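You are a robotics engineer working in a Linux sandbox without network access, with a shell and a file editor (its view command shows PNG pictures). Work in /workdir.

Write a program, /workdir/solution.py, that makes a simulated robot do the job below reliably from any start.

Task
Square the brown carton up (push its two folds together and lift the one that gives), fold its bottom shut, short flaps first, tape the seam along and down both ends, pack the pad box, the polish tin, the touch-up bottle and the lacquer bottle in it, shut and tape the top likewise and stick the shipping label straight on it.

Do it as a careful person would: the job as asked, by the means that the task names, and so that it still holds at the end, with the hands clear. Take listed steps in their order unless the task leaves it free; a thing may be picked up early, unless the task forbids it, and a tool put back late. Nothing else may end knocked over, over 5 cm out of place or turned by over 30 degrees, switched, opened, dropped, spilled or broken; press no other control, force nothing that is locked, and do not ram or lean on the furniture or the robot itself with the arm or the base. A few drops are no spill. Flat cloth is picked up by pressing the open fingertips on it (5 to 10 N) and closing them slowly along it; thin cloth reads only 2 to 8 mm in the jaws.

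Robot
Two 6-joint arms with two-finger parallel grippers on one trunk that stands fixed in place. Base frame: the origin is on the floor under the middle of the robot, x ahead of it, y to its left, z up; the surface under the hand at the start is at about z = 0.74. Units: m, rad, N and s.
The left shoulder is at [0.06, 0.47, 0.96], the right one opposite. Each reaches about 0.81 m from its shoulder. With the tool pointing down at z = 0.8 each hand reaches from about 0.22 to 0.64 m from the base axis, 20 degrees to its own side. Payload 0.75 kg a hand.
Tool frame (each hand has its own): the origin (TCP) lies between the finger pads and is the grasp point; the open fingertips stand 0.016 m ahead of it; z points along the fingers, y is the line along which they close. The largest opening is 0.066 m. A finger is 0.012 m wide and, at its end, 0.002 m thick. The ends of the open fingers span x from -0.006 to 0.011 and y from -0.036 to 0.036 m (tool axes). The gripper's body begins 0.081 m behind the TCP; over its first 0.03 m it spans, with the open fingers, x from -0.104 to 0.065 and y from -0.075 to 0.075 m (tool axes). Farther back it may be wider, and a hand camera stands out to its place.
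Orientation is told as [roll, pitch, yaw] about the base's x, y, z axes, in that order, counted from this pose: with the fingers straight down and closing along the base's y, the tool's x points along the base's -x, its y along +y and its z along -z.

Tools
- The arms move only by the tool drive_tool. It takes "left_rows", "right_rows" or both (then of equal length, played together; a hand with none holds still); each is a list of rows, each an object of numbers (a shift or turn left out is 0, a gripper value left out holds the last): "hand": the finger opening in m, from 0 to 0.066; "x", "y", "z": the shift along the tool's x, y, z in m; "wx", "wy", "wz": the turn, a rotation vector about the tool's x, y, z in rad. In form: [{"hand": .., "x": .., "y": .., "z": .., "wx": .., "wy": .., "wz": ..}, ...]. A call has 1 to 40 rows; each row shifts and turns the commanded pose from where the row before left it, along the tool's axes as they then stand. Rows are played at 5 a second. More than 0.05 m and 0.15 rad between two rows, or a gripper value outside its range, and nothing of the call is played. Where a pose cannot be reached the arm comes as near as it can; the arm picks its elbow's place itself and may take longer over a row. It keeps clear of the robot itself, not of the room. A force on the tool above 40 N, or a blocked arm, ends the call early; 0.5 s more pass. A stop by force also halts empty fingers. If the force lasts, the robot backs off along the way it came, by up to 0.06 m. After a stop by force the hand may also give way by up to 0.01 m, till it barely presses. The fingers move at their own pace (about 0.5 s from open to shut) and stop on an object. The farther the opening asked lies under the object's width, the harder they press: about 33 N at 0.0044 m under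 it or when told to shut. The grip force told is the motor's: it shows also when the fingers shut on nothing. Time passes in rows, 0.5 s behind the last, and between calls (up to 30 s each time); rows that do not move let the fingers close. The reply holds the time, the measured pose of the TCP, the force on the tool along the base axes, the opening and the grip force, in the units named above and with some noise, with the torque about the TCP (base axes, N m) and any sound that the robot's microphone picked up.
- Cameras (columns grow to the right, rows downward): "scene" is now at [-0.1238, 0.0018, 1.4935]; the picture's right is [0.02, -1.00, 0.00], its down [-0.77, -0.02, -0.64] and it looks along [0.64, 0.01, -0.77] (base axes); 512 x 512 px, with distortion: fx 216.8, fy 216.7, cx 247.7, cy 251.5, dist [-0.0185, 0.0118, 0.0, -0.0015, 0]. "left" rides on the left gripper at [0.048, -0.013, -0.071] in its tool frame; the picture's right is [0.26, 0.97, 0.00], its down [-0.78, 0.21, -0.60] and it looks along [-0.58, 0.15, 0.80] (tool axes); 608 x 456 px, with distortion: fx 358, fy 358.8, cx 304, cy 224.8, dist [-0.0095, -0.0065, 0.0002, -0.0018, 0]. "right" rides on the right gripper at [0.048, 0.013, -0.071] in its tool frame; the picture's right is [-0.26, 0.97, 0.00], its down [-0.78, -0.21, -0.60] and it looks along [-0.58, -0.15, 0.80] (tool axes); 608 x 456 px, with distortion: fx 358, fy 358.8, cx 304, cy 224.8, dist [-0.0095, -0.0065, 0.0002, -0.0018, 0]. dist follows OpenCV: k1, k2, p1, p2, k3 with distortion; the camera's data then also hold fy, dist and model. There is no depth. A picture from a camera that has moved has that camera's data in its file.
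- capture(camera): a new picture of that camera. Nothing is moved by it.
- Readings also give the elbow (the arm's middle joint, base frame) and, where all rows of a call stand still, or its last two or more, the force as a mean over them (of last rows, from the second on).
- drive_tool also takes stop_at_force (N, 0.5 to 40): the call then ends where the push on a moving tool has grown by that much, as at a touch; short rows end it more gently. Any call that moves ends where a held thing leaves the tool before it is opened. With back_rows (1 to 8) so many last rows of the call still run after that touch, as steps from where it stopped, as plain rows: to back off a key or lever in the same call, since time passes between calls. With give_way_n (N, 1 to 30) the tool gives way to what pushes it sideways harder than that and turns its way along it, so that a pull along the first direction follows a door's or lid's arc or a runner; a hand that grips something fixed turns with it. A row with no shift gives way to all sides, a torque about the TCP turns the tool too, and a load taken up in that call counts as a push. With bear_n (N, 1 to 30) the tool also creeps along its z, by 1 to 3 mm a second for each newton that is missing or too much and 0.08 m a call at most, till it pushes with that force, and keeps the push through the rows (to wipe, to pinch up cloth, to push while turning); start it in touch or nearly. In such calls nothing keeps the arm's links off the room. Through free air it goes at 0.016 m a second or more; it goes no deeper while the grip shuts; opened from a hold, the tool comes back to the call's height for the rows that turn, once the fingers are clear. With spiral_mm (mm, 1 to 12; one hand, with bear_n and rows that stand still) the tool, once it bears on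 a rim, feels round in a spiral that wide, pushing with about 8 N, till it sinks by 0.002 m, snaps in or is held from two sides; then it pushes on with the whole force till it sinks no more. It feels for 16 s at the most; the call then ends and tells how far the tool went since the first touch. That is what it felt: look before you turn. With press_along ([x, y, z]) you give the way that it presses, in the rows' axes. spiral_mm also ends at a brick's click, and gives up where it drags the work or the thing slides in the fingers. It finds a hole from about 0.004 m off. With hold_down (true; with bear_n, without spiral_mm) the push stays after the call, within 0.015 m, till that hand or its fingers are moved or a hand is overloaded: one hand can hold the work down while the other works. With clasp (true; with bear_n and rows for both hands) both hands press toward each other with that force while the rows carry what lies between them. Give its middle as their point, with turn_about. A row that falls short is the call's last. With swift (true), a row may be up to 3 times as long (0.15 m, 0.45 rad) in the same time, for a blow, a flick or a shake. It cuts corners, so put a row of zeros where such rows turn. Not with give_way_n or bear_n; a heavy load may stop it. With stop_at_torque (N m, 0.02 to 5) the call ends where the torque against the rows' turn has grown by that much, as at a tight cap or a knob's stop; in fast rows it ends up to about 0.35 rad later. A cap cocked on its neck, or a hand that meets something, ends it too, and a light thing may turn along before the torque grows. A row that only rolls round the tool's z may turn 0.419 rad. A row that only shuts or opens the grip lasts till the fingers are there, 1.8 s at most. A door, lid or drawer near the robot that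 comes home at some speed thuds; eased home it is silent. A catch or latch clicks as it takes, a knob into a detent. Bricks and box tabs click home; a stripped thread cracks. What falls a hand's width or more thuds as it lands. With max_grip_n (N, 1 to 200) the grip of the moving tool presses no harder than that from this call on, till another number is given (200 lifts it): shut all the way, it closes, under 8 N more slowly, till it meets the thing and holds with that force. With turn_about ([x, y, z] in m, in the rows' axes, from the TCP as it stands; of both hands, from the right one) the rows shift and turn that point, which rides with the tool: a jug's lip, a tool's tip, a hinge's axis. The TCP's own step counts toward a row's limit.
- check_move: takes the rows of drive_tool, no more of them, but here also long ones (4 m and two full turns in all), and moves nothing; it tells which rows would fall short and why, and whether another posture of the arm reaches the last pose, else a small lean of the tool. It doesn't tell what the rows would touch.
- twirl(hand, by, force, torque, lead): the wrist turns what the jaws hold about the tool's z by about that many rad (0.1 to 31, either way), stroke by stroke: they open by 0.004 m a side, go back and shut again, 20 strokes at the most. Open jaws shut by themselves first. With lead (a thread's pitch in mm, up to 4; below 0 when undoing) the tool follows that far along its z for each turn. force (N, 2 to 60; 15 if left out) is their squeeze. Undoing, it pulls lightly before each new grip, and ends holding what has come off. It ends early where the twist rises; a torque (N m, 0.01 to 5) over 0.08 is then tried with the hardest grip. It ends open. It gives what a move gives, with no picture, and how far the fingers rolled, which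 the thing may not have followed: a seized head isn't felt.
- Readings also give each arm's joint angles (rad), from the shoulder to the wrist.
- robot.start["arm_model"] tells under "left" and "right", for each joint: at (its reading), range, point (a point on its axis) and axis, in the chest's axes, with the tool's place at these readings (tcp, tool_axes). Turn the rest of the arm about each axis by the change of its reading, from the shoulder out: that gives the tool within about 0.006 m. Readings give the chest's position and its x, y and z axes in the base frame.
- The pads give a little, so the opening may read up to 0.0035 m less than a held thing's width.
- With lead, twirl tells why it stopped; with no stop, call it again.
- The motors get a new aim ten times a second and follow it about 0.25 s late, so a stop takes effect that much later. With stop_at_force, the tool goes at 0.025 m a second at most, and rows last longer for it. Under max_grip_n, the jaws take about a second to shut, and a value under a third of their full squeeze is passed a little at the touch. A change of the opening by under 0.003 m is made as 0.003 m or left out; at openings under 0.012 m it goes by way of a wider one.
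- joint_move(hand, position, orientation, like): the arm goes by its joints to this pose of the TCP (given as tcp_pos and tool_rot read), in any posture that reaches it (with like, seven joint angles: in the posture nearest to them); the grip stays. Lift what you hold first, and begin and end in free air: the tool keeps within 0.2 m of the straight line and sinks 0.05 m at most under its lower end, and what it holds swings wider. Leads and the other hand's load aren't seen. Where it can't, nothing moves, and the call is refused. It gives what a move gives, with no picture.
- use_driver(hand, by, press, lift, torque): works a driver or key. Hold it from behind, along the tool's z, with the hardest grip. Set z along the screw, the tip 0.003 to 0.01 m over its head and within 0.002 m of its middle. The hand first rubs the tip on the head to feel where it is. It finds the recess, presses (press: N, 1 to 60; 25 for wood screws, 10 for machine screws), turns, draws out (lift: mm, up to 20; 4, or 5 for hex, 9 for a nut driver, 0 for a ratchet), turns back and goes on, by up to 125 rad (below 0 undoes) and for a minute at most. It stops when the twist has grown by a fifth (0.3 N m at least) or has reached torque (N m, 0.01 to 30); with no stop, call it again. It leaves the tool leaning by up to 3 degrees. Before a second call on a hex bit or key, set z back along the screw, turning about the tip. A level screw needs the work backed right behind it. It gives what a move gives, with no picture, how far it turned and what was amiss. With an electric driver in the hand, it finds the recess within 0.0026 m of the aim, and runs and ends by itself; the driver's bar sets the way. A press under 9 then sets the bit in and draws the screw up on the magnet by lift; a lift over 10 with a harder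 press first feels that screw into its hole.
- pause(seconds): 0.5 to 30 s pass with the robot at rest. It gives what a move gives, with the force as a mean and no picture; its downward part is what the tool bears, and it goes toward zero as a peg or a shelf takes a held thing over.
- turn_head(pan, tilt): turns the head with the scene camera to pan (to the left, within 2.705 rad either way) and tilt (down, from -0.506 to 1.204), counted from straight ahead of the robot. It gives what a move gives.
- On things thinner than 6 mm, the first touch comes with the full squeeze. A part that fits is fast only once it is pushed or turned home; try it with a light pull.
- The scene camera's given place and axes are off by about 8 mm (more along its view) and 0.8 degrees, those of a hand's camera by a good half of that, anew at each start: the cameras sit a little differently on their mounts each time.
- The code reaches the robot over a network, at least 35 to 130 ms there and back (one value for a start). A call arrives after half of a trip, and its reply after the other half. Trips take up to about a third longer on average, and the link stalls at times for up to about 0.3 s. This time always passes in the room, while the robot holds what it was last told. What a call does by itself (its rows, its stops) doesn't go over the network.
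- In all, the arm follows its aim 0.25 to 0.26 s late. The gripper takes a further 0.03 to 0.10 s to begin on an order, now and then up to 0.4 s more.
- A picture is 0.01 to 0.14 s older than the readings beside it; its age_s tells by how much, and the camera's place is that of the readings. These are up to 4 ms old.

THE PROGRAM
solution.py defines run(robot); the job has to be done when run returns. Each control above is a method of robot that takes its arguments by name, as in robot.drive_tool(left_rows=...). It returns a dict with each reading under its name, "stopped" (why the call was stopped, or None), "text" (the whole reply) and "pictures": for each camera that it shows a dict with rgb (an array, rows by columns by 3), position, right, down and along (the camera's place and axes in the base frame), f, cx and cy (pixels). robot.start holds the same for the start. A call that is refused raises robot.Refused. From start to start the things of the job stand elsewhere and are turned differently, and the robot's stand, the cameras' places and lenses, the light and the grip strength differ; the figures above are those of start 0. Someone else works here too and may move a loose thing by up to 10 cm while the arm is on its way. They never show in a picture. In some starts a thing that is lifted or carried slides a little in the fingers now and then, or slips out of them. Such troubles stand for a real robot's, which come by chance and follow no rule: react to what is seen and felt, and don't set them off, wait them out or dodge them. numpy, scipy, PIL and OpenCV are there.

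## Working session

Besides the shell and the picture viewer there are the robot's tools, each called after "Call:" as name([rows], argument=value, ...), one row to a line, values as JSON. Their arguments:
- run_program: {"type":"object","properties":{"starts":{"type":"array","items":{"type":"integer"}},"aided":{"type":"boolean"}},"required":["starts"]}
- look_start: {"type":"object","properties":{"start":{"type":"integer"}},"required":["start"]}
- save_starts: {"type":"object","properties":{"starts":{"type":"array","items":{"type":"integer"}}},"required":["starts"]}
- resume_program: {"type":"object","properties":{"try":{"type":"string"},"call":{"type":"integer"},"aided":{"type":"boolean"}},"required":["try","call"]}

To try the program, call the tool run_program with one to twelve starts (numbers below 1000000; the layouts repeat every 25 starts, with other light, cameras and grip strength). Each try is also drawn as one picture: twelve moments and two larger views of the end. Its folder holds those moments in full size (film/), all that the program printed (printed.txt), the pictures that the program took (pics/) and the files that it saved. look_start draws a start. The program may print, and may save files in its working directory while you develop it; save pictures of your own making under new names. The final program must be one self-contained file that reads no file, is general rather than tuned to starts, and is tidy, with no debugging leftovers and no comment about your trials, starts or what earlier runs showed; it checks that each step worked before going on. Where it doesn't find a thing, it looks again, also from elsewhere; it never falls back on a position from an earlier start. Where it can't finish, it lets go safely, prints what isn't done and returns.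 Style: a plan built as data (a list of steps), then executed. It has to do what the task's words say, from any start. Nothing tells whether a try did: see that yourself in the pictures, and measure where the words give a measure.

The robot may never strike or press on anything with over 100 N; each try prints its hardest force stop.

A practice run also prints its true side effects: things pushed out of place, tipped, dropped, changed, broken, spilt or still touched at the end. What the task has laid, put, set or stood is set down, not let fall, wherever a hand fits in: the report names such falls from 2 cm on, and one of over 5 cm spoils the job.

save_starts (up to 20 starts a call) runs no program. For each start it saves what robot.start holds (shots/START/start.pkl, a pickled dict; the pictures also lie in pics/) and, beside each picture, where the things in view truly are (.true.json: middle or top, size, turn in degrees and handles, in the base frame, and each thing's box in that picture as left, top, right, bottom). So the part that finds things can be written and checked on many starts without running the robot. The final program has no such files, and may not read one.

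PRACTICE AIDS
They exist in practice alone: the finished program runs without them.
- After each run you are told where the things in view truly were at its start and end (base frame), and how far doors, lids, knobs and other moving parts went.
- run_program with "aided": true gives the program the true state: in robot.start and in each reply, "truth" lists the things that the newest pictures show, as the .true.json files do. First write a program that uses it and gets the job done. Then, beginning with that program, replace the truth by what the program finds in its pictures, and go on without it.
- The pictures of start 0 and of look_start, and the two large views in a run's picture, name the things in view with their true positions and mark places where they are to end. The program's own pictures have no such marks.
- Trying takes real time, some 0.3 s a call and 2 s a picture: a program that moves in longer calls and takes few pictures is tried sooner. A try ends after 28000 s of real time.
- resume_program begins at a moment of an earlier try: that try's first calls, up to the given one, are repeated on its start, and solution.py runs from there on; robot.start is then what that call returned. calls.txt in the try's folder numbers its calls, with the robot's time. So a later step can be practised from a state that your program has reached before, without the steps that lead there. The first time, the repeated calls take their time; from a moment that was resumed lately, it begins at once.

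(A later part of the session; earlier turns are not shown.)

```bash
cd /workdir && cat src/g_goods.py
```

```text
# ---------------------------------------------------------------- the goods

SQUEEZE = 12        # the force that they are gripped with
BENT = 0.55         # the least bend of the elbow that they are taken or set down with

# The places where goods wait to be packed, by their azimuth and distance from the right shoulder.
PARKING = [(-3, 0.5), (-16, 0.5), (-29, 0.5), (-42, 0.5), (-10, 0.38), (-36, 0.38)]

# A good's place in the carton: along and across the seam, the floor's height there, and how the hand may hold it.
Berth = namedtuple('Berth', 'along across floor facing styles')


def hold_on(good, facing, lean, offset=0.0, roll=0, skew=0):
    """The tool in a good's frame: its bulky side toward `facing`, its pads `offset` along from the middle."""
    R = yawed(facing + skew) @ turn_about((1, 0, 0), roll) @ leaning(vec(1, 0, 0), lean)
    height = min(good.spans[0][2][1] - 0.009, 0.054 - 0.012 * sin(lean) ** 2)
    return Frame(heading(facing) * offset + UP * height - R @ vec(TIP_MIDDLE, 0, TIP - 0.007), R)


def is_on_long_side(frame):
    return abs(frame.R[2, 1]) > 0.9


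def hold_styles(good, frame):
    """The leans and slants that a good may be taken with, the plainest first."""
    leans = 10, 20, 30, 40, 48, 54
    if is_on_long_side(frame):
        return list(itertools.product((*leans, -40), (0,), (90, -90)))
    if not frame.is_upright:
        leans = [way * lean for lean in range(40, 141, 10) for way in (1, -1)]
        styles = itertools.product(leans, (0,), (0, -8, 8), (0,))
    elif is_round(good):
        styles = itertools.product((*leans, 60, -40, -50), (0,), (0, -8, 8), (0,))
    else:
        styles = itertools.product((0, *leans, -40), (0, -0.015, -0.025), (0, -8, 8, -16, 16), (0, -10, 10, -20, 20))
    plainest = vec(0 if frame.is_upright else 90, 0, 0, 0)
    return sorted(styles, key=lambda style: np.abs(np.abs(style) - plainest) @ (0.5, 800, 2.5, 2))


def descent(arm, way, height, slant=0.0):
    """Ways that come down to this one, leaning away from the shoulder where the reach needs it.

    With a slant they come from behind the fingers, so that the hand's camera has the goal in view.
    """
    wanted, sideways = min(0.2, arm.most_leeway(way) - 0.005), np.cross(way.p - SHOULDER[arm.side], UP)
    ways, lean, back = [way], 0, UP - slant * way.R[:, 2] * (1, 1, 0)
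    for rise in height * np.linspace(0, 1, 6 + int(height / 0.015))[1:] ** 1.3:
        point = way.p + back * rise
        while arm.most_leeway(high := Way(point, turn_about(sideways, lean) @ way.R)) < wanted and lean < 40:
            lean += 2
        ways.insert(0, high)
    return ways


def opening_for(good):
    return min(WIDE, np.ptp(good.spans[0][1]) + 0.026)


def ease_of(job, side, good, tool):
    """How well an arm can come down to a tool pose, by its leeway and its gap to other things; or None."""
    arm = job.body.arms[side]
    if arm.most_leeway(tool) < 0.035:
        return None
    track, least = arm.best_track(descent(arm, Way(*tool), 0.06, 1))
    if least < 0.03 or track[-1][2] < BENT:
        return None
    q = track[-1]
    lift = arm.trace(descent(arm, Way(*tool), 0.06)[::-1], q)
    if not lift or min(abs(joints[4]) for joints in track + lift) < STRAIGHT:
        return None
    gap = min(job.body.room(side, joints, opening_for(good), [good.name])[1:-1].min() for joints in track[::-4])
    balls = arm.balls(q, opening_for(good))
    over_table = balls[:, 2] - balls[:, 3] - TABLE
    if gap < 0.002 or over_table[[0, 4]].min() < 0.002 or over_table[8:].min() < 0.005:
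        return None
    return 3 * min(least, 0.2) + 15 * min(gap, 0.03) - 0.08 * abs(q[5]) - 0.05 * abs(q[3])


def easiest(job, side, good, options):
    """Of these frames and holds for a good, the pair that an arm manages best; or None."""
    rated = [(ease, option) for option in options if (ease := ease_of(job, side, good, option[0] * option[1]))]
    return max(rated, key=lambda pair: pair[0])[1] if rated else None


def hold_for(job, side, good, frame, style):
    option = easiest(job, side, good, [(frame, hold_on(good, facing, *style))
                                       for facing in range(0, 360, 5 if is_round(good) else 180)])
    return option and option[1]


def plan_carry(job, side, good, goals):
    """A hold that an arm can take a good with, and a frame from the first list of goals that suits it; or None."""
    frame = job.places[good.name]
    for style in hold_styles(good, frame):
        hold = hold_for(job, side, good, frame, style)
        for frames in goals if hold else ():
            option = easiest(job, side, good, [(goal, hold) for goal in frames])
            if option:
                return good, side, hold, option[0]
    return None


def parking_goals(job, good, rest):
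    """The free places beside the right arm. The pad box, or a fallen good's foot, is to point away from it."""
    taken = [job.places[other.name].p for other in GOODS if other is not good or job.places[good.name].is_upright]
    if rest is BASE:
        turns = range(0, 360, 15) if is_round(good) else (0, -20, 20, 180, 160, 200)
    else:
        turns = range(140, 221, 20)
    spots = [level(*(SHOULDER['right'] + heading(azimuth) * distance)[:2], TABLE, azimuth)
             for azimuth, distance in PARKING]
    return [[spot * level(0, 0, 0, angle) * rest for angle in turns]
            for spot in spots if all(norm(point - spot.p) > 0.085 for point in taken)]


def relay_goals(job, good, rest):
    """Places on the flat carton from where the right arm can take a good on."""
    def suits(frame):
        leans = (30,) if rest is BASE else (50, -50)
        return (is_round(good) and rest is BASE) or any(hold_for(job, 'right', good, frame, (lean,)) for lean in leans)

    if job.opened > 2 or job.is_on_carton(job.places[good.name].p):
        return []
    spots = [job.carton * level(x, y, FLAT_HEIGHT, 0) for x, y in ((0.02, -0.12), (0.07, -0.15), (-0.03, -0.1))]
    return [list(filter(suits, (spot * level(0, 0, 0, angle) * rest for angle in range(0, 360, 15)))) for spot in spots]


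def plan_shove(job, good):
    """An arm, and the ways on which its shut fingers can push a good toward a shoulder; or None."""
    body, middle = job.body, job.footing(good, job.places[good.name].at(*good.spot)).p + UP * 0.011
    others, shut = body.blocks((good.name, 'backdrop'))[1:], hand_balls(0)
    options = itertools.product((0.07, 0.045), SIDES[::-1], (0, -25, 25, -50, 50), SIDES, range(10, 55, 4))
    for length, target, swerve, side, lean in options:
        push = heading(azimuth_of(SHOULDER[target] - middle) + swerve)
        way = fingertips_at(middle, leaning(heading(azimuth_of(middle - SHOULDER[side])), lean), opening=0.0)
        while gaps_to_blocks(np.c_[Frame(way.p, way.R).place(shut[:, :3]), shut[:, 3]],
                             body.things[good.name]).min() < 0.005:
            way = way._replace(p=way.p - push * 0.004)
        ways = [way._replace(p=way.p + push * gone) for gone in np.linspace(0, length, 12)]
        if (gaps_to_blocks(np.r_[middle + push * length, 0.03][None], others).min() > 0
                and body.arms[side].best_track(ways)[1] > 0.03
                and all(ease_of(job, side, good, Frame(end.p, end.R)) for end in (ways[0], ways[-1]))):
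            return good, side, ways
    return None


def pick_good(job, good, side, hold):
    body, arm, sizes = job.body, job.body.arms[side], np.ptp(good.spans[0], axis=1)
    length, width, height = sizes[0], sizes[np.abs(hold.R[:, 1]).argmax()], sizes[2]
    ways = descent(arm, Way(*(job.places[good.name] * hold)), 0.06, 1)
    body.travel({side: [ways[0]._replace(opening=WIDE)] + ways[1:]})
    ways = descent(arm, Way(*(confirm(job, good, side) * hold)), 0.06, 1)
    body.follow({side: [way._replace(opening=opening_for(good)) for way in ways[:4]]})
    body.settle(side)
    body.follow({side: ways[4:]})
    body.grip(side, 0.0, max_grip_n=SQUEEZE)
    body.wait(0.5)
    job.sure.discard(good.name)
    require(-0.007 < body.opening(side) - width < 0.012, f'the fingers missed the {good.name}')
    del body.things[good.name]
    job.held[side] = good, hold
    arm.load, arm.opening = Load(np.array([[*hold.local(UP * height / 2), norm((length, height)) / 2]])), width
    body.follow({side: descent(arm, ways[-1], 0.05)[-2::-1]})


def set_good(job, side, frame, height, slant=1):
    """Sets down what a hand holds, from that height, and goes back up."""
    body, arm, (good, hold) = job.body, job.body.arms[side], job.held[side]
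    ways = descent(arm, raised(Way(*(frame * hold)), 0.002), height)
    body.travel({side: ways}, step=0.025)
    middle = len(ways) // 3
    body.follow({side: ways[1:middle]})
    body.settle(side)
    require(body.opening(side) > 0.012, f'the {good.name} has slipped out')
    body.follow({side: ways[middle:]})
    arm.load = EMPTY
    body.grip(side, min(WIDE, body.opening(side) + 0.014), max_grip_n=200)
    del job.held[side]
    job.note(good, frame)
    body.follow({side: descent(arm, ways[-1], height, slant)[-2::-1]})


def make_room_for(job, side):
    if abs(job.body.arms[OTHER[side]].way.p[1]) < 0.35:
        job.body.rest(OTHER[side])


def carry(job, good, side, hold, goal):
    make_room_for(job, side)
    pick_good(job, good, side, hold)
    set_good(job, side, goal, 0.06)
    job.body.grip(side, WIDE)
    confirm(job, good, side)


def shove(job, good, side, ways):
    body, arm = job.body, job.body.arms[side]
    down = descent(arm, ways[0], 0.06, 1)
    make_room_for(job, side)
    body.travel({side: [down[0]._replace(opening=WIDE)] + down[1:] + ways})
    confirm(job, good, side)
    body.grip(side, 0.0)
    job.sure.discard(good.name)
    body.follow({side: down[1:] + ways[1:] + descent(arm, ways[-3], 0.06)[::-1]})
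    body.grip(side, WIDE)
    job.note(good, job.places[good.name].moved(ways[-2].p - ways[0].p))
    find(job, good)


def handier_rests(good, frame):
    """How a fallen good may be laid on its way to standing. From its long side, the pad box goes onto its end."""
    if is_on_long_side(frame):
        on_end, on_side = good.fallen
        return [level(0, 0, 0, yaw) * on_end * level(0, 0, 0, end) for yaw in (90, -90) for end in (0, 180)] + [on_side]
    return [] if frame.is_upright else good.fallen[:1]


def move_toward_parking(job, goods):
    """Moves one of these goods on.

    What the right arm cannot reach, the left one hands on by way of the flat carton. A fallen good that cannot be
    stood up as it lies is first laid handier, and what neither hand can take is shoved nearer.
    """
    standing = [(good, BASE) for good in goods]
    lying = [(good, rest) for good in goods for rest in handier_rests(good, job.places[good.name])]
    carries = (plan_carry(job, side, good, goals(job, good, rest)) for wishes in (standing, lying)
               for side, goals in (('right', parking_goals), ('left', relay_goals)) for good, rest in wishes)
    for action, plans in ((carry, carries), (shove, (plan_shove(job, good) for good in goods))):
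        if plan := next(filter(None, plans), None):
            action(job, *plan)
            return
    raise Failure(f'the {goods[0].name} is out of reach')


def is_parked(job, good):
    frame = job.places[good.name]
    return good.name in job.sure and frame.is_upright and frame.p[1] < SHOULDER['right'][1] + 0.01


def set_goods_aside(job):
    """Clears the middle of the table."""
    for good in GOODS:
        if good.name not in job.sure:
            find(job, good)
    for _ in range(3 * len(GOODS)):
        if waiting := [good for good in GOODS if not is_parked(job, good)]:
            waiting.sort(key=lambda good: norm(job.places[good.name].p - SHOULDER['right']))
            move_toward_parking(job, waiting)


def are_goods_aside(job):
    return all(is_parked(job, good) for good in GOODS)


def pack(job, good, berth):
    """Stands a good on the carton's floor, clear of where the flaps will swing."""
    def best_hold():
        holds = (hold_for(job, 'right', good, job.places[good.name], style) for style in berth.styles)
        return next(filter(None, holds), None)

    def distance(other):
        return norm(job.places[other.name].p - job.places[good.name].p)

    body = job.body
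    find(job, good)
    for _ in range(3):
        if not best_hold():
            crowd = [other for other in GOODS if other.name in body.things and distance(other) < 0.1]
            move_toward_parking(job, sorted(crowd, key=distance))
    hold = best_hold()
    require(hold, f'the {good.name} is out of reach')
    look(job)
    body.rest('left')
    box, yaw = job.carton, berth.facing - azimuth_of(-hold.R[:, 0])
    goal = box * level(berth.along, berth.across, TABLE + berth.floor - box.p[2], yaw)
    pick_good(job, good, 'right', hold)
    body.travel({'right': descent(body.arms['right'], Way(*(goal * hold)), 0.197)}, step=0.025)
    confirm_carton(job)
    set_good(job, 'right', goal, 0.195, slant=0)
    del body.things[good.name]


def is_packed(job, good):
    """Looks where the good was set down; failing that, on the table and then all over the carton's floor."""
    def is_inside(frame):
        return (np.abs(floor.local(frame.p)[:2]) < (LENGTH / 2, WIDTH / 2)).all()

    floor, last = job.carton * level(0, 0, TABLE + 0.006 - job.carton.p[2], 0), job.places[good.name]
    if is_inside(last) and measure(good, [job.eyes.peer('right', last.at(*good.spot), -UP, 0.3)], last, 0.02):
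        return True
    found = locate(job, good)
    if found and not is_inside(found):
        return False
    job.body.things.pop(good.name, None)
    for slant in (0, 0.25, -0.25):
        views = [job.eyes.peer('right', floor.p, floor.R[:, 1] * slant - UP, 0.3)]
        if any(measure_good(good, views, floor * level(along, 0, 0, 0), 0.055) for along in (-0.06, 0, 0.06)):
            return True
    return False
```

```bash
cd /workdir && cat src/e_box.py && cat src/i_plan.py
```

```text
# ---------------------------------------------------------------- the standing carton
# Its frame lies in the middle of its upper rim, with x along the seam.

BOTTOM_SITE = Site(level(0.345, 0.015, TABLE, 41), (0.15, 0, 0.12, 0.04), 0.015)        # to fold and tape its bottom
TURNING_SITE = Site(level(0.36, -0.04, TABLE, 90), (0.245, -0.05, 0.03, 0.068), 0.08)   # to turn it over
TOP_SITE = Site(level(0.35, 0.003, TABLE, 42), (0.16, 0, 0.075, 0.045), 0.04)           # to pack, fold and tape its top
LABEL_SITE = Site(level(0.37, -0.07, TABLE, 90), (0.14, -0.1, 0.075, 0.1), 0.08)        # to label it
CLEAR_SITE = Site(level(0.345, 0.01, TABLE, 42), (0, 0, 0.03, 0.2), 0.12)               # to get at a dropped tape gun
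CLASP = 5                               # the force that it is lifted with
SLIGHT_FLARE, WIDE_FLARE = -28, -45     # the long flaps' angles that let a hand in to the short flaps, and to the floor


def note_standing(job):
    flare = max(0, *(-FLAP * sin(angle) for angle in job.flaps[1::2]))
    top = max(CARD, *(FLAP * cos(angle) for angle in job.flaps))
    x, y = LENGTH / 2 + CARD, WIDTH / 2 + CARD + flare
    job.body.things['carton'] = [block(job.carton, (-x, x), (-y, y), (TABLE - job.carton.p[2], top))]


def look_at_standing(job):
    def shape_for(opened, *flaps):
        return carton_shape(opened, flaps, job.lower)

    stages = ((0, 0), (0, -45), (90, -45), (90, 0), (90, 45), (90, 90))
    guesses = [(job.opened, *job.flaps)] + [(90, *stage, *stage) for stage in stages]
    job.opened, *flaps = look_at_carton(job, shape_for, guesses, (6, 15, 20, 15, 20))
    job.flaps = vec(*flaps)
    note_standing(job)


def look(job):
    (look_at_standing if job.stands else look_at_lying)(job)


def cage_pose(leans, play):
    """The open fingers either side of one of two opposite corners."""
    def pose(side, x, y, z, yaw, lift, gap):
        box, sign = level(x, y, z, yaw), -INWARD[side]
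        on_end = box.at(sign * (LENGTH / 2 + CARD + play), sign * (WIDTH / 2 + CARD - 0.028), lift - 0.0185)
        on_side = box.at(sign * (LENGTH / 2 + CARD - 0.046), sign * (WIDTH / 2 + CARD + 0.0025), lift - 0.0185)
        inward, opening = np.cross(UP, unit(on_side - on_end)), norm(on_side - on_end)
        return fingertips_at((on_end + on_side) / 2 - inward * gap, leaning(inward, leans[side]), TIP_BACK, opening)
    return pose


def cage_lean(arm, keys):
    """The lean with which an arm goes best through these keys: with a bent wrist, and clear of the deck."""
    def merit(lean):
        track, least = arm.best_track(ways_through(arm.side, cage_pose({arm.side: lean}, 0), keys))
        if not track:
            return -math.inf
        gaps = [gaps_to_blocks(arm.balls(q), FIXTURES[1:2])[0] for q in track[::4]]
        return min(least, 0.15) + 15 * min(*gaps, 0.005) + 0.5 * min(*(abs(q[4]) for q in track), STRAIGHT)
    return max((35, 30, 40, 25, 45, 20), key=merit)


def slide_box(job, site, distance, angle):
    """Slides and turns the standing carton to a place, caged between the hands by two corners."""
    goal = place_at(job, site)
    for _ in range(3):
        start = job.carton
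        if is_near(start, goal, distance, angle):
            return
        here, beyond = (*start.p, start.yaw), np.clip(goal.yaw - start.yaw, -4, 3.5)        # it lags in the cage
        there = (*goal.p[:2], start.p[2], goal.yaw + beyond)
        after = (*there[:3], goal.yaw)
        keys = [(*here, 0.03, 0.05), (*here, 0, 0.02), (*here, 0, 0), (*there, 0, 0),
                (*after, 0, 0), (*after, 0, 0.02), (*after, 0.03, 0.05)]
        play = 0 if job.lower else 0.0025       # with both ends open it must not be squeezed
        pose = cage_pose({side: cage_lean(arm, keys) for side, arm in job.body.arms.items()}, play)
        approach_carton(job, pose, keys)
        job.body.sweep(SIDES, pose, keys, step=0.009)
        job.carton = level(*after)
        note_standing(job)
        look_at_standing(job)
    require(is_near(job.carton, goal, 2 * distance, 2 * angle), 'the carton does not come along')


def clasp_way(side, x, y, z, yaw, roll, gap, force):
    """The open fingertips flat on one end wall; at roll 0 the hand's bulky side is up."""
    axis = heading(yaw)
    inward, across = INWARD[side] * axis, turn_about(axis, roll) @ -UP
    tilt = np.interp(roll, (5, 185), (8, -8))
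    R = axes_from(inward * cos(tilt) + across * sin(tilt), across)
    point = vec(x, y, z) - inward * (LENGTH / 2 + CARD + gap + 0.006 * abs(sin(tilt)))
    return fingertips_at(point, R, opening=WIDE, force=inward * force)


def clasping_keys(place, height):
    """From beside the carton till it hangs between the hands; `place` is their middle, its yaw and their roll."""
    x, y, z, yaw, roll = place
    return [(x, y, z + 0.03, yaw, roll, 0.035, 0), (*place, 0.013, 0), (*place, 0.004, 0), (*place, 0, 0),
            (*place, 0, CLASP / 2), (*place, 0, CLASP), (x, y, height, yaw, roll, 0, CLASP)]


def roll_box(job, start, end, height):
    """Clasps the carton by its end walls, lifts it and rolls it over."""
    lift, lower = clasping_keys(start, height), clasping_keys(end, height)[::-1]
    approach_carton(job, clasp_way, lift, lower)
    job.body.sweep(SIDES, clasp_way, lift)
    job.body.sweep(SIDES, clasp_way, [lift[-1], lower[0]], step=0.011)


def set_box_down(job, end, height):
    """Lowers the clasped carton. Where it has slid or rolled between the fingers, the hands make up for that."""
    def slipped(across, up, angle, back=0.0):
        hands = axis * Frame(ZERO, turn_about((1, 0, 0), back))
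        return placed(hands * Frame(vec(0, across, up), turn_about((1, 0, 0), angle)), shape)

    def rolling(back):
        return [(x, y, height, yaw, roll + angle, 0, CLASP) for angle in (0, back)]

    def can_roll(back):
        keys = rolling(1.1 * back) + clasping_keys((x, y, z, yaw, roll + 1.1 * back), height)[::-1]
        return all(arm.trace(ways_through(side, clasp_way, keys), arm.q) for side, arm in job.body.arms.items())

    x, y, z, yaw, roll = end
    axis, views = level(x, y, height, yaw), [job.eyes.snap(camera) for camera in ('scene', *SIDES)]
    shape = placed(level(x, y, z, yaw).inverse * job.carton, carton_shape(job.opened, job.flaps, job.lower))
    slip = max((fit(views, lambda v: (slipped(*v), frames_of(views)), (0, 0, angle), (0.01, 0.01, 10),
                    (0.025, 0.015, 0.008, 0.004)) for angle in (0, -20, 20)), key=lambda result: result.support)
    if slip.support > 0.55 and norm(slip.values * (1, 1, 0.001)) > 0.01:
        back = next(filter(can_roll, np.linspace(-slip.values[2], 0, 6)), 0)
        job.body.sweep(SIDES, clasp_way, rolling(back))
        end = x, y, height + TABLE + 0.001 - corners_of(slipped(*slip.values, back))[:, 2].min(), yaw, roll + back
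    note_standing(job)
    job.body.sweep(SIDES, clasp_way, clasping_keys(end, height)[::-1], step=0.007)


def turn_box_over(job):
    """Rolls the carton from its top flaps onto its taped bottom."""
    slide_box(job, TURNING_SITE, 0.015, 6)
    x, y, _ = place_at(job, TURNING_SITE).p
    end = x, y, 0.8115, 90, 5
    roll_box(job, (*job.carton.p[:2], 0.843, job.carton.yaw, 185), end, 0.882)
    job.carton = level(x, y, TABLE + HEIGHT + 0.0015, 90)
    job.opened, job.flaps, job.lower = 180 - job.opened, vec(0, 0, 0, 0), 90
    set_box_down(job, end, 0.882)


def is_turned(job):
    look(job)
    return job.lower == 90


def flap_way(hinge, out, R, opening, angle, radius, gap, push, face=1):
    """The fingertips on a flap that is folded in by `angle`: on its outer face (1) or its inner (-1)."""
    along = UP * cos(angle) - out * sin(angle)
    normal = face * (out * cos(angle) + UP * sin(angle))
    point = hinge + along * radius + normal * (CARD * (face > 0) + gap + 0.006 * abs(normal @ R[:, 0]))
    return fingertips_at(point, R, opening=opening, force=-normal * push)


def short_flap_pose(box, across):
    """A hand `across` the flap grips it with its outer finger's pad; one along the flap fits into the carton."""
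    def pose(side, angle, radius, gap, push):
        out, opening = -INWARD[side] * box.R[:, 0], 0.03 * across
        R = leaning(out, -np.interp(angle, (70, 110), (20, 12)) - 15 * across) @ yawed(90 * across)
        way = flap_way(box.p + out * LENGTH / 2 - UP * CARD, out, R, opening, angle, radius, gap, push)
        return way._replace(p=way.p - np.sign(R[:, 1] @ out) * R[:, 1] * opening / 2)
    return pose


def long_flap_pose(box, face=1):
    def pose(side, angle, radius, gap, push):
        out = -INWARD[side] * box.R[:, 1]
        lean = np.interp(angle, (-50, 0, 25), (8, 20, 45)) if face > 0 else np.interp(angle, (-75, -45), (25, 38))
        return flap_way(box.p + out * WIDTH / 2, out, leaning(-out, lean), WIDE, angle, radius, gap, push, face)
    return pose


def bend_flaps(job, pose, near, bend, seconds, away):
    """Both hands come near a pair of flaps, bend them, hold them so and leave them."""
    body = job.body
    bend, away = near[-1:] + bend, bend[-1:] + away
    approach_carton(job, pose, near, bend, away)
    body.sweep(SIDES, pose, near)
    body.settle(*SIDES)
    body.sweep(SIDES, pose, bend, step=0.004)
    body.wait(seconds)
    body.sweep(SIDES, pose, away, step=0.006)


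def flare_long_flaps(job, site, flare):
    """Bends both long flaps outward, so that they spring back to about `flare` and a hand fits between them.

    The sides of the slanted fingers wedge the flaps' edges apart, which keeps the light carton in the middle.
    """
    def key(angle):
        radii, gaps, pushes = (0.038, 0.048, 0.055), (0, 0, 0.006), (5.5, 3, 1)
        return angle, *(np.interp(angle, (-77, -48, 0), values) for values in (radii, gaps, pushes))

    slide_box(job, site, *((0.015, 6) if job.flaps[1::2].min() < -15 else (0.008, 3.5)))
    start = max(job.flaps[1::2].max(), 0)
    bend_flaps(job, long_flap_pose(job.carton, face=-1), near=[(start, 0.1, 0.02, 0), (start, 0.055, 0.02, 0)],
               bend=[(start, 0.055, 0.008, 0), *map(key, np.linspace(-15, 1.7 * flare, 5))], seconds=6,
               away=[(flare, 0.048, 0, 0), (flare + 15, 0.055, 0.015, 0), (flare + 15, 0.09, 0.025, 0)])
    job.flaps[1::2] = flare
    note_standing(job)


def are_long_flaps_out(job, flare):
    look(job)
    return job.flaps[1::2].max() < 0.6 * flare


def fold_short_flaps(job, site):
    """Folds both short flaps down, then far in, and holds them so that they spring back to about level.

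    The first push is made with the pads, as the open carton would buckle between slippery fingers.
    """
    slide_box(job, site, 0.015, 6)
    if job.flaps[::2].min() < 25:
        bend_flaps(job, short_flap_pose(job.carton, across=True), near=[(0, 0.09, 0.02, 0), (0, 0.06, 0.008, 0)],
                   bend=[(5, 0.06, 0, 0), (45, 0.058, 0, 2), (90, 0.055, 0, 3)], seconds=5,
                   away=[(60, 0.056, 0, 0), (30, 0.058, 0.004, 0), (20, 0.07, 0.025, 0)])
        job.flaps[::2] = 48
        look(job)
    start = np.clip(job.flaps[::2].min(), 0, 70)
    bend_flaps(job, short_flap_pose(job.carton, across=False), near=[(start, 0.06, 0.04, 0), (start, 0.053, 0.01, 0)],
               bend=[(start, 0.053, 0, 0), (90, 0.05, 0, 2.5), (149, 0.047, 0, 6)], seconds=30,
               away=[(120, 0.047, 0.002, 1), (80, 0.047, 0.004, 0), (60, 0.047, 0.02, 0), (30, 0.06, 0.04, 0)])
    job.flaps[::2] = 90


def are_short_flaps_down(job):
    look(job)
    return job.flaps[::2].min() > 70


def fold_long_flaps(job, site):
    """Folds both long flaps down; they spring back half way.

    While they lean outward, upright fingers push their edges: a push on their faces would lift the carton.
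    """
    if job.attempt and job.flaps[1::2].max() < 25:      # the short flaps may be in their way
        for action in (partial(flare_long_flaps, flare=SLIGHT_FLARE), fold_short_flaps):
            action(job, site)
            look(job)
    slide_box(job, site, 0.015, 6)
    start = job.flaps[1::2].min()
    near = ([(start, 0.095, 0.02, 0), (start - 15, 0.075, 0.01, 0), (start + 10, 0.045, 0, 2)] if start < 0
            else [(start, 0.06, 0.04, 0), (start, 0.045, 0.012, 0), (start, 0.045, 0, 0)])
    bend = [key for key in ((-35, 0.045, 0, 2), (0, 0.043, 0, 5), (30, 0.045, 0, 7), (90, 0.045, 0, 7))
            if key[0] > near[2][0]]
    bend_flaps(job, long_flap_pose(job.carton), near[:2], near[2:] + bend, seconds=8,
               away=[(45, 0.045, 0, 0), (30, 0.045, 0, 0), (30, 0.06, 0.03, 0)])
    job.flaps[1::2] = 50


def are_long_flaps_down(job):
    look(job)
    return job.flaps[1::2].min() > 35


# ---------------------------------------------------------------- the plan

# A step's action is tried till its check finds the work done. The job goes on without it only if it is not vital.
Step = namedtuple('Step', 'text action check tries is_vital', defaults=(4, True))


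def spreading(end, site, flare):
    return Step(f"spread the {end}'s long flaps", partial(flare_long_flaps, site=site, flare=flare),
                partial(are_long_flaps_out, flare=flare))


def shutting(end, site):
    return [Step(f"fold the {end}'s short flaps", partial(fold_short_flaps, site=site), are_short_flaps_down),
            Step(f"fold the {end}'s long flaps", partial(fold_long_flaps, site=site), are_long_flaps_down),
            Step(f'tape the {end}', partial(tape_seam, site=site), is_taped),
            Step('put the tape gun back', return_gun, is_gun_back, is_vital=False)]


def packing(good, berth):
    return Step(f'pack the {good.name}', partial(pack, good=good, berth=berth), partial(is_packed, good=good))


def clear_hands(job):
    job.body.rest(*SIDES)


def are_hands_clear(job):
    return all(job.body.tool(side).p[2] > TABLE + 0.25 for side in SIDES)


PLAN = [
    Step('find the carton and calibrate on it', calibrate, is_calibrated),
    Step('find the other things', survey, has_surveyed),
    Step('set the goods aside', set_goods_aside, are_goods_aside, tries=8),
    Step('square the carton up', square_carton, is_square, tries=9),
    Step('stand it up', stand_carton_up, is_standing),
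    spreading('bottom', BOTTOM_SITE, SLIGHT_FLARE),
    *shutting('bottom', BOTTOM_SITE),
    Step('turn it over', turn_box_over, is_turned),
    spreading('top', TOP_SITE, WIDE_FLARE),
    packing(PAD_BOX, Berth(0.038, 0, 0.0075, 0, [(20, -0.02), (17, -0.023), (23, -0.018)])),
    packing(TIN, Berth(-0.036, 0, 0.0075, 0, [(-5,), (0,)])),
    packing(TOUCH_UP, Berth(-0.004, 0.043, 0.005, 90, [(15,), (10,)])),
    packing(LACQUER, Berth(-0.004, -0.043, 0.005, -90, [(5,), (10,)])),
    *shutting('top', TOP_SITE),
    Step('stick the label on', stick_label, is_labelled),
    Step('take the hands away', clear_hands, are_hands_clear),
]


def way_out(job, side):
    """The way that takes a hand back along its fingers, or the tape gun's roller up and off the carton's end."""
    tool = job.body.tool(side)
    back = -0.03 * tool.R[:, 2]
    if side in job.held and job.held[side][0] is GUN:
        along = job.carton.local(tool.place(job.body.arms[side].load.point))[0]
        back = job.carton.R[:, 0] * np.sign(along) * 0.025 * (abs(along) > LENGTH / 2 - 0.015)
    return Way(tool.p + back + UP * 0.02, tool.R)


def let_go(job):
    """Takes both hands off whatever they touch, and puts down a good or the gun."""
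    body = job.body
    body.anchor()
    for side in SIDES:
        if side not in job.held:
            if body.opening(side) > 0.008:
                body.grip(side, min(WIDE, body.opening(side) + 0.012), max_grip_n=200)
        elif job.held[side][0] is not LABEL:
            body.grip(side, 0.0)
            if body.opening(side) < 0.008:
                forget_held(job, side)
    touching = [side for side, arm in body.arms.items() if body.room(side, arm.q)[:-1].min() < 0.02]
    if touching:
        body.glide({side: Way(*body.tool(side)) for side in touching})
        body.glide({side: way_out(job, side) for side in touching}, step=0.008)
    for side, (thing, _) in list(job.held.items()):
        if thing in GOODS:
            set_good(job, side, job.places[thing.name], 0.06)
        elif thing is not LABEL:
            body.rest('right')
            (put_gun_back if thing is GUN else lay_gun_down)(job)


def give_up(job):
    if 'left' in job.held and job.held['left'][0] is LABEL:
        put_label_back(job)
    clear_hands(job)


def guarded(job, text, function):
    """The function's result; or None, with the hands made free, where it meets with trouble."""
    try:
        return function(job)
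    except Failure as trouble:
        print(f'Trying to {text}: {trouble}.')
    for _ in range(3):
        try:
            let_go(job)
            break
        except Failure as trouble:
            print(f'Letting go: {trouble}.')
    return None


def carry_out(job, step):
    for job.attempt in range(step.tries):
        guarded(job, step.text, step.action)
        verdicts = (guarded(job, step.text, step.check) for _ in range(3))
        done = next((verdict for verdict in verdicts if verdict is not None), None)
        if done or done is None:
            return done
    return False


def run(robot):
    job, done = Job(robot), {step.text: False for step in PLAN}
    for step in PLAN:
        done[step.text] = carry_out(job, step)
        if step.is_vital and not done[step.text]:
            guarded(job, 'take the hands away', give_up)
            break
    undone = [text for text in done if not done[text]]
    print('Not done: ' + '; '.join(undone) if undone else 'The carton is packed, taped and labelled.')
```

```bash
cd /workdir && cat src/c_things.py
```

```text
# ---------------------------------------------------------------- what the things look like

LENGTH, WIDTH, HEIGHT, FLAP, CARD = 0.2, 0.14, 0.101, 0.07, 0.003
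LABEL_LENGTH, LABEL_WIDTH, LABEL_HEIGHT = 0.09, 0.076, 0.815


def carton_shape(opened, upper=(0, 0, 0, 0), lower=0):
    """The carton about the middle of its upper rim, with x along its long walls.

    Its corners stand at the angle `opened`. The upper flaps, from the one at +x round to the one at -y, are folded in
    by the angles `upper`, and all lower flaps by `lower`.
    """
    long_wall, end_wall = vec(LENGTH, 0, 0), heading(opened) * WIDTH
    corners = [(x * long_wall + y * end_wall) / 2 for x, y in ((1, -1), (1, 1), (-1, 1), (-1, -1), (1, -1))]
    shape = []
    for first, second, angle, drop in zip(corners, corners[1:], upper, (CARD, 0, CARD, 0)):
        along, width = unit(second - first), norm(second - first)
        wall = Frame(first, np.c_[along, np.cross(UP, along), UP])
        shape += placed(wall, [cuboid('card', (-0.001, width + 0.001), (-CARD, 0), (drop - HEIGHT, -drop))])
        for z, tilt, reach in ((-drop, -angle, 0.0715), (drop - HEIGHT, lower, -0.0715)):
            hinge = wall * Frame(UP * z, turn_about((1, 0, 0), tilt))
            shape += placed(hinge, [cuboid('card', (0.0025, width - 0.0025), (-CARD, 0), (0, reach))])
    return shape


def lying_shape(opened):
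    """The carton on its side, about the middle of the wall that it lies on; y points to the left fold."""
    middle = vec(0, -WIDTH / 2 * cos(opened), CARD + WIDTH / 2 * sin(opened))
    axes = np.array([[0, 0, -1], [-1, 0, 0], [0, 1, 0]])
    return placed(Frame(middle - vec(HEIGHT / 2, 0, 0), axes), carton_shape(opened))


def bottle_shape(colour):
    return [drum(colour, ((0, 0.0135), (0.002, 0.0148), (0.0105, 0.0148))),
            drum('dark', ((0.0105, 0.0148), (0.0315, 0.0148))),
            drum(colour, ((0.0315, 0.0148), (0.05, 0.0148), (0.057, 0.0112))),
            drum('dark', ((0.057, 0.0108), (0.073, 0.0108)))]


def gun_shape():
    """About the roller, with x away from the handle, y toward the roll and z up as the gun lies."""
    handle = [(x, 0.0316 + y, z) for x in (-0.2945, -0.165) for wide, high in ((0.011, 0.0118), (0.0073, 0.0155))
              for y in (-wide, wide) for z in (-high, high)]
    return [Part('red', np.array(handle)), drum('amber', ((-0.024, 0.0546), (0.024, 0.0546)), *ROLL[:2]),
            drum('red', ((0.0235, 0.0378),), *ROLL[:2])]


def overturned_gun_shape():
    """The gun with its plate up, in a level frame about the roller."""
    plate = [(x, y, -0.029) for x, y in ((-0.1805, 0.0163), (-0.1805, 0.0727), (-0.0735, 0.074), (0.012, -0.002))]
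    rest = Frame(UP * 0.0035, turn_about((0, 1, 0), -2.7) @ turn_about((1, 0, 0), 180))
    return placed(rest, gun_shape()[:2] + [Part('white', np.array(plate), True)])


def label_shape():
    """About its middle, with x along its length, from the end that stands over the feeder's edge."""
    return [cuboid('paper', (-LABEL_LENGTH / 2, LABEL_LENGTH / 2), (-LABEL_WIDTH / 2, LABEL_WIDTH / 2), (0,))]


# A thing shows as a patch of `colour` and `size` at `spot`. Its frame lies at the height `z`, turned by one of `turns`,
# and it takes up `spans`. A good's frame lies in the middle of its underside, and `fallen` tells how it may lie over.
Thing = namedtuple('Thing', 'name shape colour spot size z turns spans fallen', defaults=((),))


def upright(name, shape, colour, length, width, height):
    turns, fallen = (0,), [Frame(vec(-height / 2, 0, length / 2), turn_about((0, 1, 0), 90))]
    if length > width:
        turns = range(0, 180, 10)
        fallen.append(Frame(vec(0, height / 2, width / 2), turn_about((1, 0, 0), 90)))
    return Thing(name, shape, colour, UP * 0.6 * height, (length + width) / 2, TABLE, turns,
                 [((-length / 2, length / 2), (-width / 2, width / 2), (0, height))], fallen)


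def is_round(thing):
    return len(thing.turns) == 1


ROLL = vec(-0.1047, 0.0597, 0.024)
SLITS = [cuboid('dark', (way * 0.056, way * 0.114), (-0.0427, -0.0373), (0.0113,)) for way in (-1, 1)]
PEEL_BAR = [cuboid('paper', (-0.021, -0.014), (-0.05, 0.05), (0,))]
FLAT = Thing('carton', lying_shape(2) + SLITS, 'card', vec(0, -0.07, 0.01), 0.25, TABLE, range(-60, 61, 5), None)
GUN = Thing('tape gun', gun_shape(), 'red', ROLL, 0.07, TABLE + 0.029, range(-60, 61, 5),
            [((-0.185, 0.013), (-0.013, 0.114), (-0.029, 0.029)), ((-0.296, -0.16), (0.02, 0.043), (-0.029, 0.016))])
DROPPED_GUN = GUN._replace(turns=range(0, 360, 5))
OVERTURNED_GUN = DROPPED_GUN._replace(shape=overturned_gun_shape(), spot=vec(-0.24, -0.0316, 0),
                                      spans=[(xs, np.negative(ys), zs) for xs, ys, zs in GUN.spans])
LABEL = Thing('label', label_shape() + PEEL_BAR, 'paper', ZERO, 0.08, LABEL_HEIGHT, range(-70, 71, 7),
              [((-0.02, 0.101), (-0.06, 0.06), (TABLE - LABEL_HEIGHT, 0)), ((-0.045, 0), (-0.038, 0.038), (-0.003, 0))])
PAD_BOX = upright('pad box', [cuboid('yellow', (-0.035, 0.035), (-0.021, 0.021), (0, 0.028))], 'yellow',
                  0.07, 0.042, 0.028)
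TIN = upright('polish tin', [drum('teal', ((0, 0.0258), (0.0255, 0.0258)))], 'teal', 0.052, 0.052, 0.026)
TOUCH_UP = upright('touch-up bottle', bottle_shape('red'), 'red', 0.03, 0.03, 0.074)
LACQUER = upright('lacquer bottle', bottle_shape('white'), 'white', 0.03, 0.03, 0.074)
GOODS = (PAD_BOX, TIN, TOUCH_UP, LACQUER)
ALL_ROUND = range(0, 360, 12)
FLAT_HEIGHT = 0.012


# ---------------------------------------------------------------- finding things

class Job:
    """The robot, and what it knows of the things on the table."""

    def __init__(self, robot):
        self.body = Body(robot)
        self.eyes = Eyes(self.body)
        self.attempt = 0                # how often the step in hand has been tried before
        self.places = {}                # name: the frame in which a loose thing was last seen or set down
        self.sure = set()               # the names of those that are taken to be there still
        self.held = {}                  # side: the thing in that hand, and the tool in the thing's frame
        self.gun_home = None            # where the tape gun is to go back to
        self.pinch = None               # the pitch and skew with which the label is held
        self.table_errors = dict.fromkeys(SIDES, 0.0)       # how much too high each hand finds the table beside it
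        self.carton = None              # the carton's frame
        self.shape = None               # its shape as last seen
        self.stands = False
        self.opened = 2                 # the angle of its corners
        self.flaps = vec(0, 0, 0, 0)    # how far its upper flaps are folded in
        self.lower = 0                  # and its lower ones

    def note(self, thing, frame):
        self.places[thing.name] = frame
        self.sure.add(thing.name)
        self.body.things[thing.name] = [block(frame, *span) for span in thing.spans]

    def note_backdrop(self, x):
        """Nothing is known of what stands beyond the things of the job, so the arms keep out of there."""
        foot = Frame(vec(x, 0, TABLE), turn_about((0, 1, 0), 22))
        self.body.things['backdrop'] = [block(foot, (0, 0.3), (-1, 1), (0, 0.3))]

    def is_on_carton(self, point):
        """Whether a good at this place stands on the carton while that is still flat."""
        ball = vec(*point[:2], TABLE, 0.001)
        return self.opened == 2 and gaps_to_blocks(ball[None], self.body.things['carton']).min() < 0

    def footing(self, thing, point):
        """A level frame at this place, at the height that the thing has there."""
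        return level(*point[:2], thing.z + FLAT_HEIGHT * (thing in GOODS and self.is_on_carton(point)), 0)


def hunt(job, thing, views):
    """The places where the views may show a thing, the likeliest first.

    Round things are tried all over the table, the others round the patches of their colour, and so are fallen goods.
    """
    def is_free(point, margin):
        return (0.2 < point[0] < 0.8 and -0.95 < point[1] < 0.8
                and not (taken and gaps_to_blocks(np.r_[point, margin][None], taken).min() < 0))

    def patches(colour, size, height, count):
        each_view = ([p for p in blobs(view, colour, size, thing.z + height) if is_free(p, 0)] for view in views)
        return [p for some in each_view for p in some[:count]]

    def tried(rest, seeds, radius, turns):
        shape, step = placed(rest, thing.shape), 0.002 + 0.03 * thing.size
        results = (seek(views, shape, job.footing(thing, seed), radius, step, turns) for seed in seeds)
        return [(score, frame * rest) for score, frame in results]

    passable = {thing.name, 'backdrop', 'unknown'}
    if job.opened == 2 and thing.name in job.places:
        passable.add('carton')
    taken = [b for name, blocks in job.body.things.items() if name not in passable for b in blocks]
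    if is_round(thing):
        seeds = itertools.product(np.arange(0.23, 0.8, 0.06), np.arange(-0.93, 0.76, 0.06))
        options = tried(BASE, seeds, 0.032, thing.turns)
    else:
        seeds = patches(thing.colour, thing.size, thing.spot[2], 4)
        options = tried(Frame(-thing.spot * (1, 1, 0), np.eye(3)), seeds, 0.012 + 0.3 * thing.size, thing.turns)
    for rest in thing.fallen if thing.name in job.places else ():
        colours = dict.fromkeys(part.colour for part in thing.shape)
        seeds = [p for colour in colours for p in patches(colour, 0.7 * thing.size, rest.p[2], 3 * len(colours))]
        options += tried(rest, seeds, 0.036, ALL_ROUND)
    found = []
    for score, frame in sorted(options, key=lambda option: -option[0]):
        spot = frame.at(*thing.spot)
        if score > 0.2 and is_free(spot, 0.008) and all(norm(spot - f.at(*thing.spot)) > 0.028 for f in found):
            found.append(frame)
    return found


def sighting(thing, views, guess, radius, turns):
    """How well the views bear a thing out at a guess or within `radius` of it, and its place there."""
    def fitted(near):
        result = fit(views, lambda v: (placed(near.moved(v[:3], v[3]), shape), frames_of(views)),
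                     np.zeros(4), (0.006, 0.006, 0.002, 8 if has_yaw else 0.01), (0.006, 0.003, 0.002))
        x, y, _, angle = result.values
        return result.support * (result.seen > 25), near.moved((x, y, 0), angle) * centring

    centring, has_yaw = Frame(-thing.spot, np.eye(3)), not (is_round(thing) and guess.is_upright)
    shape, centre = placed(centring, thing.shape), guess * centring.inverse
    _, best = seek(views, shape, centre, radius, max(radius / 12, 0.002), turns if has_yaw else (0,))
    return max(fitted(centre), fitted(best), key=lambda option: option[0])


def surest(*sightings):
    support, frame = max(sightings, key=lambda option: option[0])
    return frame if support > 0.45 else None


def measure(thing, views, guess, radius, turns=(0,)):
    """A thing's place near a guess, if the views bear it out; else None."""
    return surest(sighting(thing, views, guess, radius, turns))


def measure_good(good, views, footing, radius):
    """A good's place near this footing, whether it stands or has fallen over; or None."""
    standing = sighting(good, views, footing, radius, good.turns)
    rests = good.fallen if standing[0] < 0.8 else ()
    return surest(standing, *(sighting(good, views, footing * rest, radius, ALL_ROUND) for rest in rests))


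def views_of(job, spot, distance):
    """Two pictures of a place, from either side, by the hand that is nearer to it."""
    side = 'left' if spot[1] > 0 else 'right'
    outward = unit((spot - SHOULDER[side]) * (1, 1, 0))
    if abs(job.body.arms[OTHER[side]].way.p[1] - spot[1]) < 0.3:
        job.body.rest(OTHER[side])
    return [job.eyes.peer(side, spot, yawed(angle) @ outward * 0.7 - UP, distance) for angle in (-35, 35)]


def inspect(job, thing, guess):
    """Looks at a supposed place from near by; returns the thing's place, or None."""
    spot = guess.at(*thing.spot)
    views = views_of(job, spot, 0.2 + thing.size)
    if thing in GOODS:
        return measure_good(thing, views, job.footing(thing, spot), 0.035)
    return measure(thing, views, guess, 0.035, range(-21, 22, 3))


def overviews(job):
    """Ever new pictures of the table, from the head and from both hands."""
    eyes = job.eyes
    for x, y in ((0.53, 0.14), (0.45, 0.6), (0.4, 0.3)):
        job.body.rest(*SIDES)
        views = [eyes.snap('scene')]
        eyes.go({side: eyes.near_stance(side, vec(x, -y * sign, TABLE), vec(x - 0.05, 0.3 * sign, -1), 0.45)
                 for side, sign in INWARD.items()})
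        yield views + [eyes.snap(side) for side in SIDES]


def guesses(job, thing):
    if last := job.places.get(thing.name):
        yield last
        yield from hunt(job, thing, views_of(job, last.at(*thing.spot), 0.38))[:2]
    for views in overviews(job):
        yield from hunt(job, thing, views)[:3]


def locate(job, thing):
    """Makes sure of where a thing is: first where it was last, then wherever something like it shows; else None."""
    job.sure.discard(thing.name)
    for guess in guesses(job, thing):
        if frame := inspect(job, thing, guess):
            job.note(thing, frame)
            return frame
    return None


def find(job, thing):
    frame = locate(job, thing)
    require(frame, f'the {thing.name} is not to be seen')
    return frame


def is_near(frame, goal, distance, angle):
    return norm((frame.p - goal.p)[:2]) < distance and math.degrees(norm(turn_between(frame.R, goal.R))) < angle


def confirm(job, thing, side):
    """A last look from the hand that is about to take a thing, or has just left it."""
    job.sure.discard(thing.name)
    last = job.places[thing.name]
    frame = measure(thing, [job.eyes.snap(side)], last, 0.04, range(-18, 19, 6))
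    require(frame and is_near(frame, last, 0.012, 10), f'the {thing.name} is not where it was')
    job.note(thing, frame)
    return frame


def forget_held(job, side):
    """Takes a hand to be empty; what it held may lie anywhere under it."""
    thing, hold = job.held.pop(side)
    job.body.arms[side].load = EMPTY
    if thing in GOODS:
        job.places[thing.name] = job.footing(thing, (job.body.tool(side) * hold.inverse).p)
    if thing is not LABEL:
        job.note(thing, job.places[thing.name])
    job.sure.discard(thing.name)


def watch(job, target):
    """Pictures of the carton from the head and from both hands."""
    eyes = job.eyes
    eyes.go({side: eyes.near_stance(side, target, vec(0.35, 0.7 * INWARD[side], -1), 0.36) for side in SIDES})
    return [eyes.snap(camera) for camera in ('scene', *SIDES)]


def look_at_carton(job, shape_for, guesses, spread):
    """Measures the carton's place and the numbers that `shape_for` takes, which it returns.

    It goes by the first of the guesses at them, and tries the others and a wider search only where that fails.
    """
    def attempt(values, radius, turns):
        _, near = seek(views, shape_for(*values), frame, radius, max(radius / 12, 0.004), turns)
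        result = fit(views, lambda v: (placed(near * level(*v[:2], 0, v[2]), shape_for(*v[3:])), frames_of(views)),
                     (0, 0, 0, *values), (0.01, 0.01, 6, *spread), (0.025, 0.015, 0.008, 0.004, 0.003))
        return result, near * level(*result.values[:2], 0, result.values[2])

    frame, guess = job.carton, guesses[0]
    for _ in range(3):
        views = watch(job, frame.place(corners_of(shape_for(*guess)).mean(0)))
        fits = [attempt(guess, 0.02, range(-12, 13, 4))]
        if fits[0][0].support < 0.77:
            fits += [attempt(other, 0.13, range(-48, 49, 6)) for other in guesses]
        best, found = max(fits, key=lambda option: (option[0].support - 0.45) * option[0].seen)
        moved, frame, guess = norm(found.p - frame.p), found, best.values[3:]
        if best.support > 0.55 and moved < 0.04:
            job.carton, job.shape = frame, shape_for(*guess)
            return guess
    raise Failure('the carton is not as it should be')


def confirm_carton(job, *sides):
    """Makes sure, by the head's camera and those of these hands, that the carton has stayed where it was."""
    views = [job.eyes.snap(camera) for camera in ('scene', *sides) if camera not in job.held]
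    result = fit(views, lambda v: (placed(job.carton * level(*v[:2], 0, v[2]), job.shape), frames_of(views)),
                 ZERO, (0.01, 0.01, 5), (0.015, 0.008, 0.004))
    require(result.support > 0.35 and norm(result.values * (1, 1, 0.002)) < 0.012, 'the carton has been moved')


def approach_carton(job, pose, *runs, sides=SIDES):
    """Brings the hands to where these runs of keys begin."""
    job.body.approach(sides, pose, *runs)
    confirm_carton(job, *sides)


# A place for the carton. It gives way to the right, by up to `give`, till the ball `elbow_room` in its frame is free.
Site = namedtuple('Site', 'frame elbow_room give')


def place_at(job, site):
    others = job.body.things.get(GUN.name, []) + job.body.things[LABEL.name]
    for shift in np.arange(0, site.give, 0.005):
        frame = Frame(site.frame.p - (0, shift, 0), site.frame.R)
        if gaps_to_blocks(np.r_[frame.at(*site.elbow_room[:3]), site.elbow_room[3]][None], others).min() > 0:
            break
    return frame


def find_flat(job):
    for pan, tilt in ((0, 0.9), (0.5, 0.9), (-0.5, 0.9), (0, 0.6)):
        job.body.order('turn_head', pan=pan, tilt=tilt)
        view = job.eyes.snap('scene')
        for guess in hunt(job, FLAT, [view])[:1]:
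            return view, guess
    raise Failure('the carton is not to be seen')


def calibrate(job):
    """Finds the flat carton, and learns from it how far the arms' and the cameras' readings are off."""
    body, eyes = job.body, job.eyes
    body.things['unknown'] = [block(BASE, (0.1, 1), (-1, 1), (TABLE, TABLE + 0.08))]
    body.rest(*SIDES)
    view, guess = find_flat(job)
    job.note_backdrop(guess.p[0] + 0.34)
    views = [view]
    for side in SIDES:
        views += eyes.circle(side, guess.at(*FLAT.spot), 12)
        body.rest(side)
    frame, support = eyes.calibrate(views, FLAT.shape, guess)
    require(support > 0.7, 'the pictures of the flat carton do not agree')
    job.carton, job.shape = frame, FLAT.shape
    note_lying(job)


def is_calibrated(job):
    return job.carton is not None


def survey(job):
    """Finds all other things: roughly from afar, so that the arms keep clear of them, and then from near by."""
    views = next(overviews(job))
    for thing in (GUN, LABEL, *GOODS):
        for guess in hunt(job, thing, views)[:1]:
            job.note(thing, guess)
    job.sure.clear()
    job.note_backdrop(0.8)
    for thing in (LABEL, GUN, *sorted(GOODS, key=lambda g: -job.places.get(g.name, BASE).p[1])):
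        job.note_backdrop(max([job.places.get(LABEL.name, job.carton).p[0] + 0.12]
                              + [job.places[g.name].p[0] + 0.045 for g in GOODS if g.name in job.places]))
        find(job, thing)
    job.gun_home = job.places[GUN.name]
    del job.body.things['unknown']


def has_surveyed(job):
    return 'unknown' not in job.body.things
```

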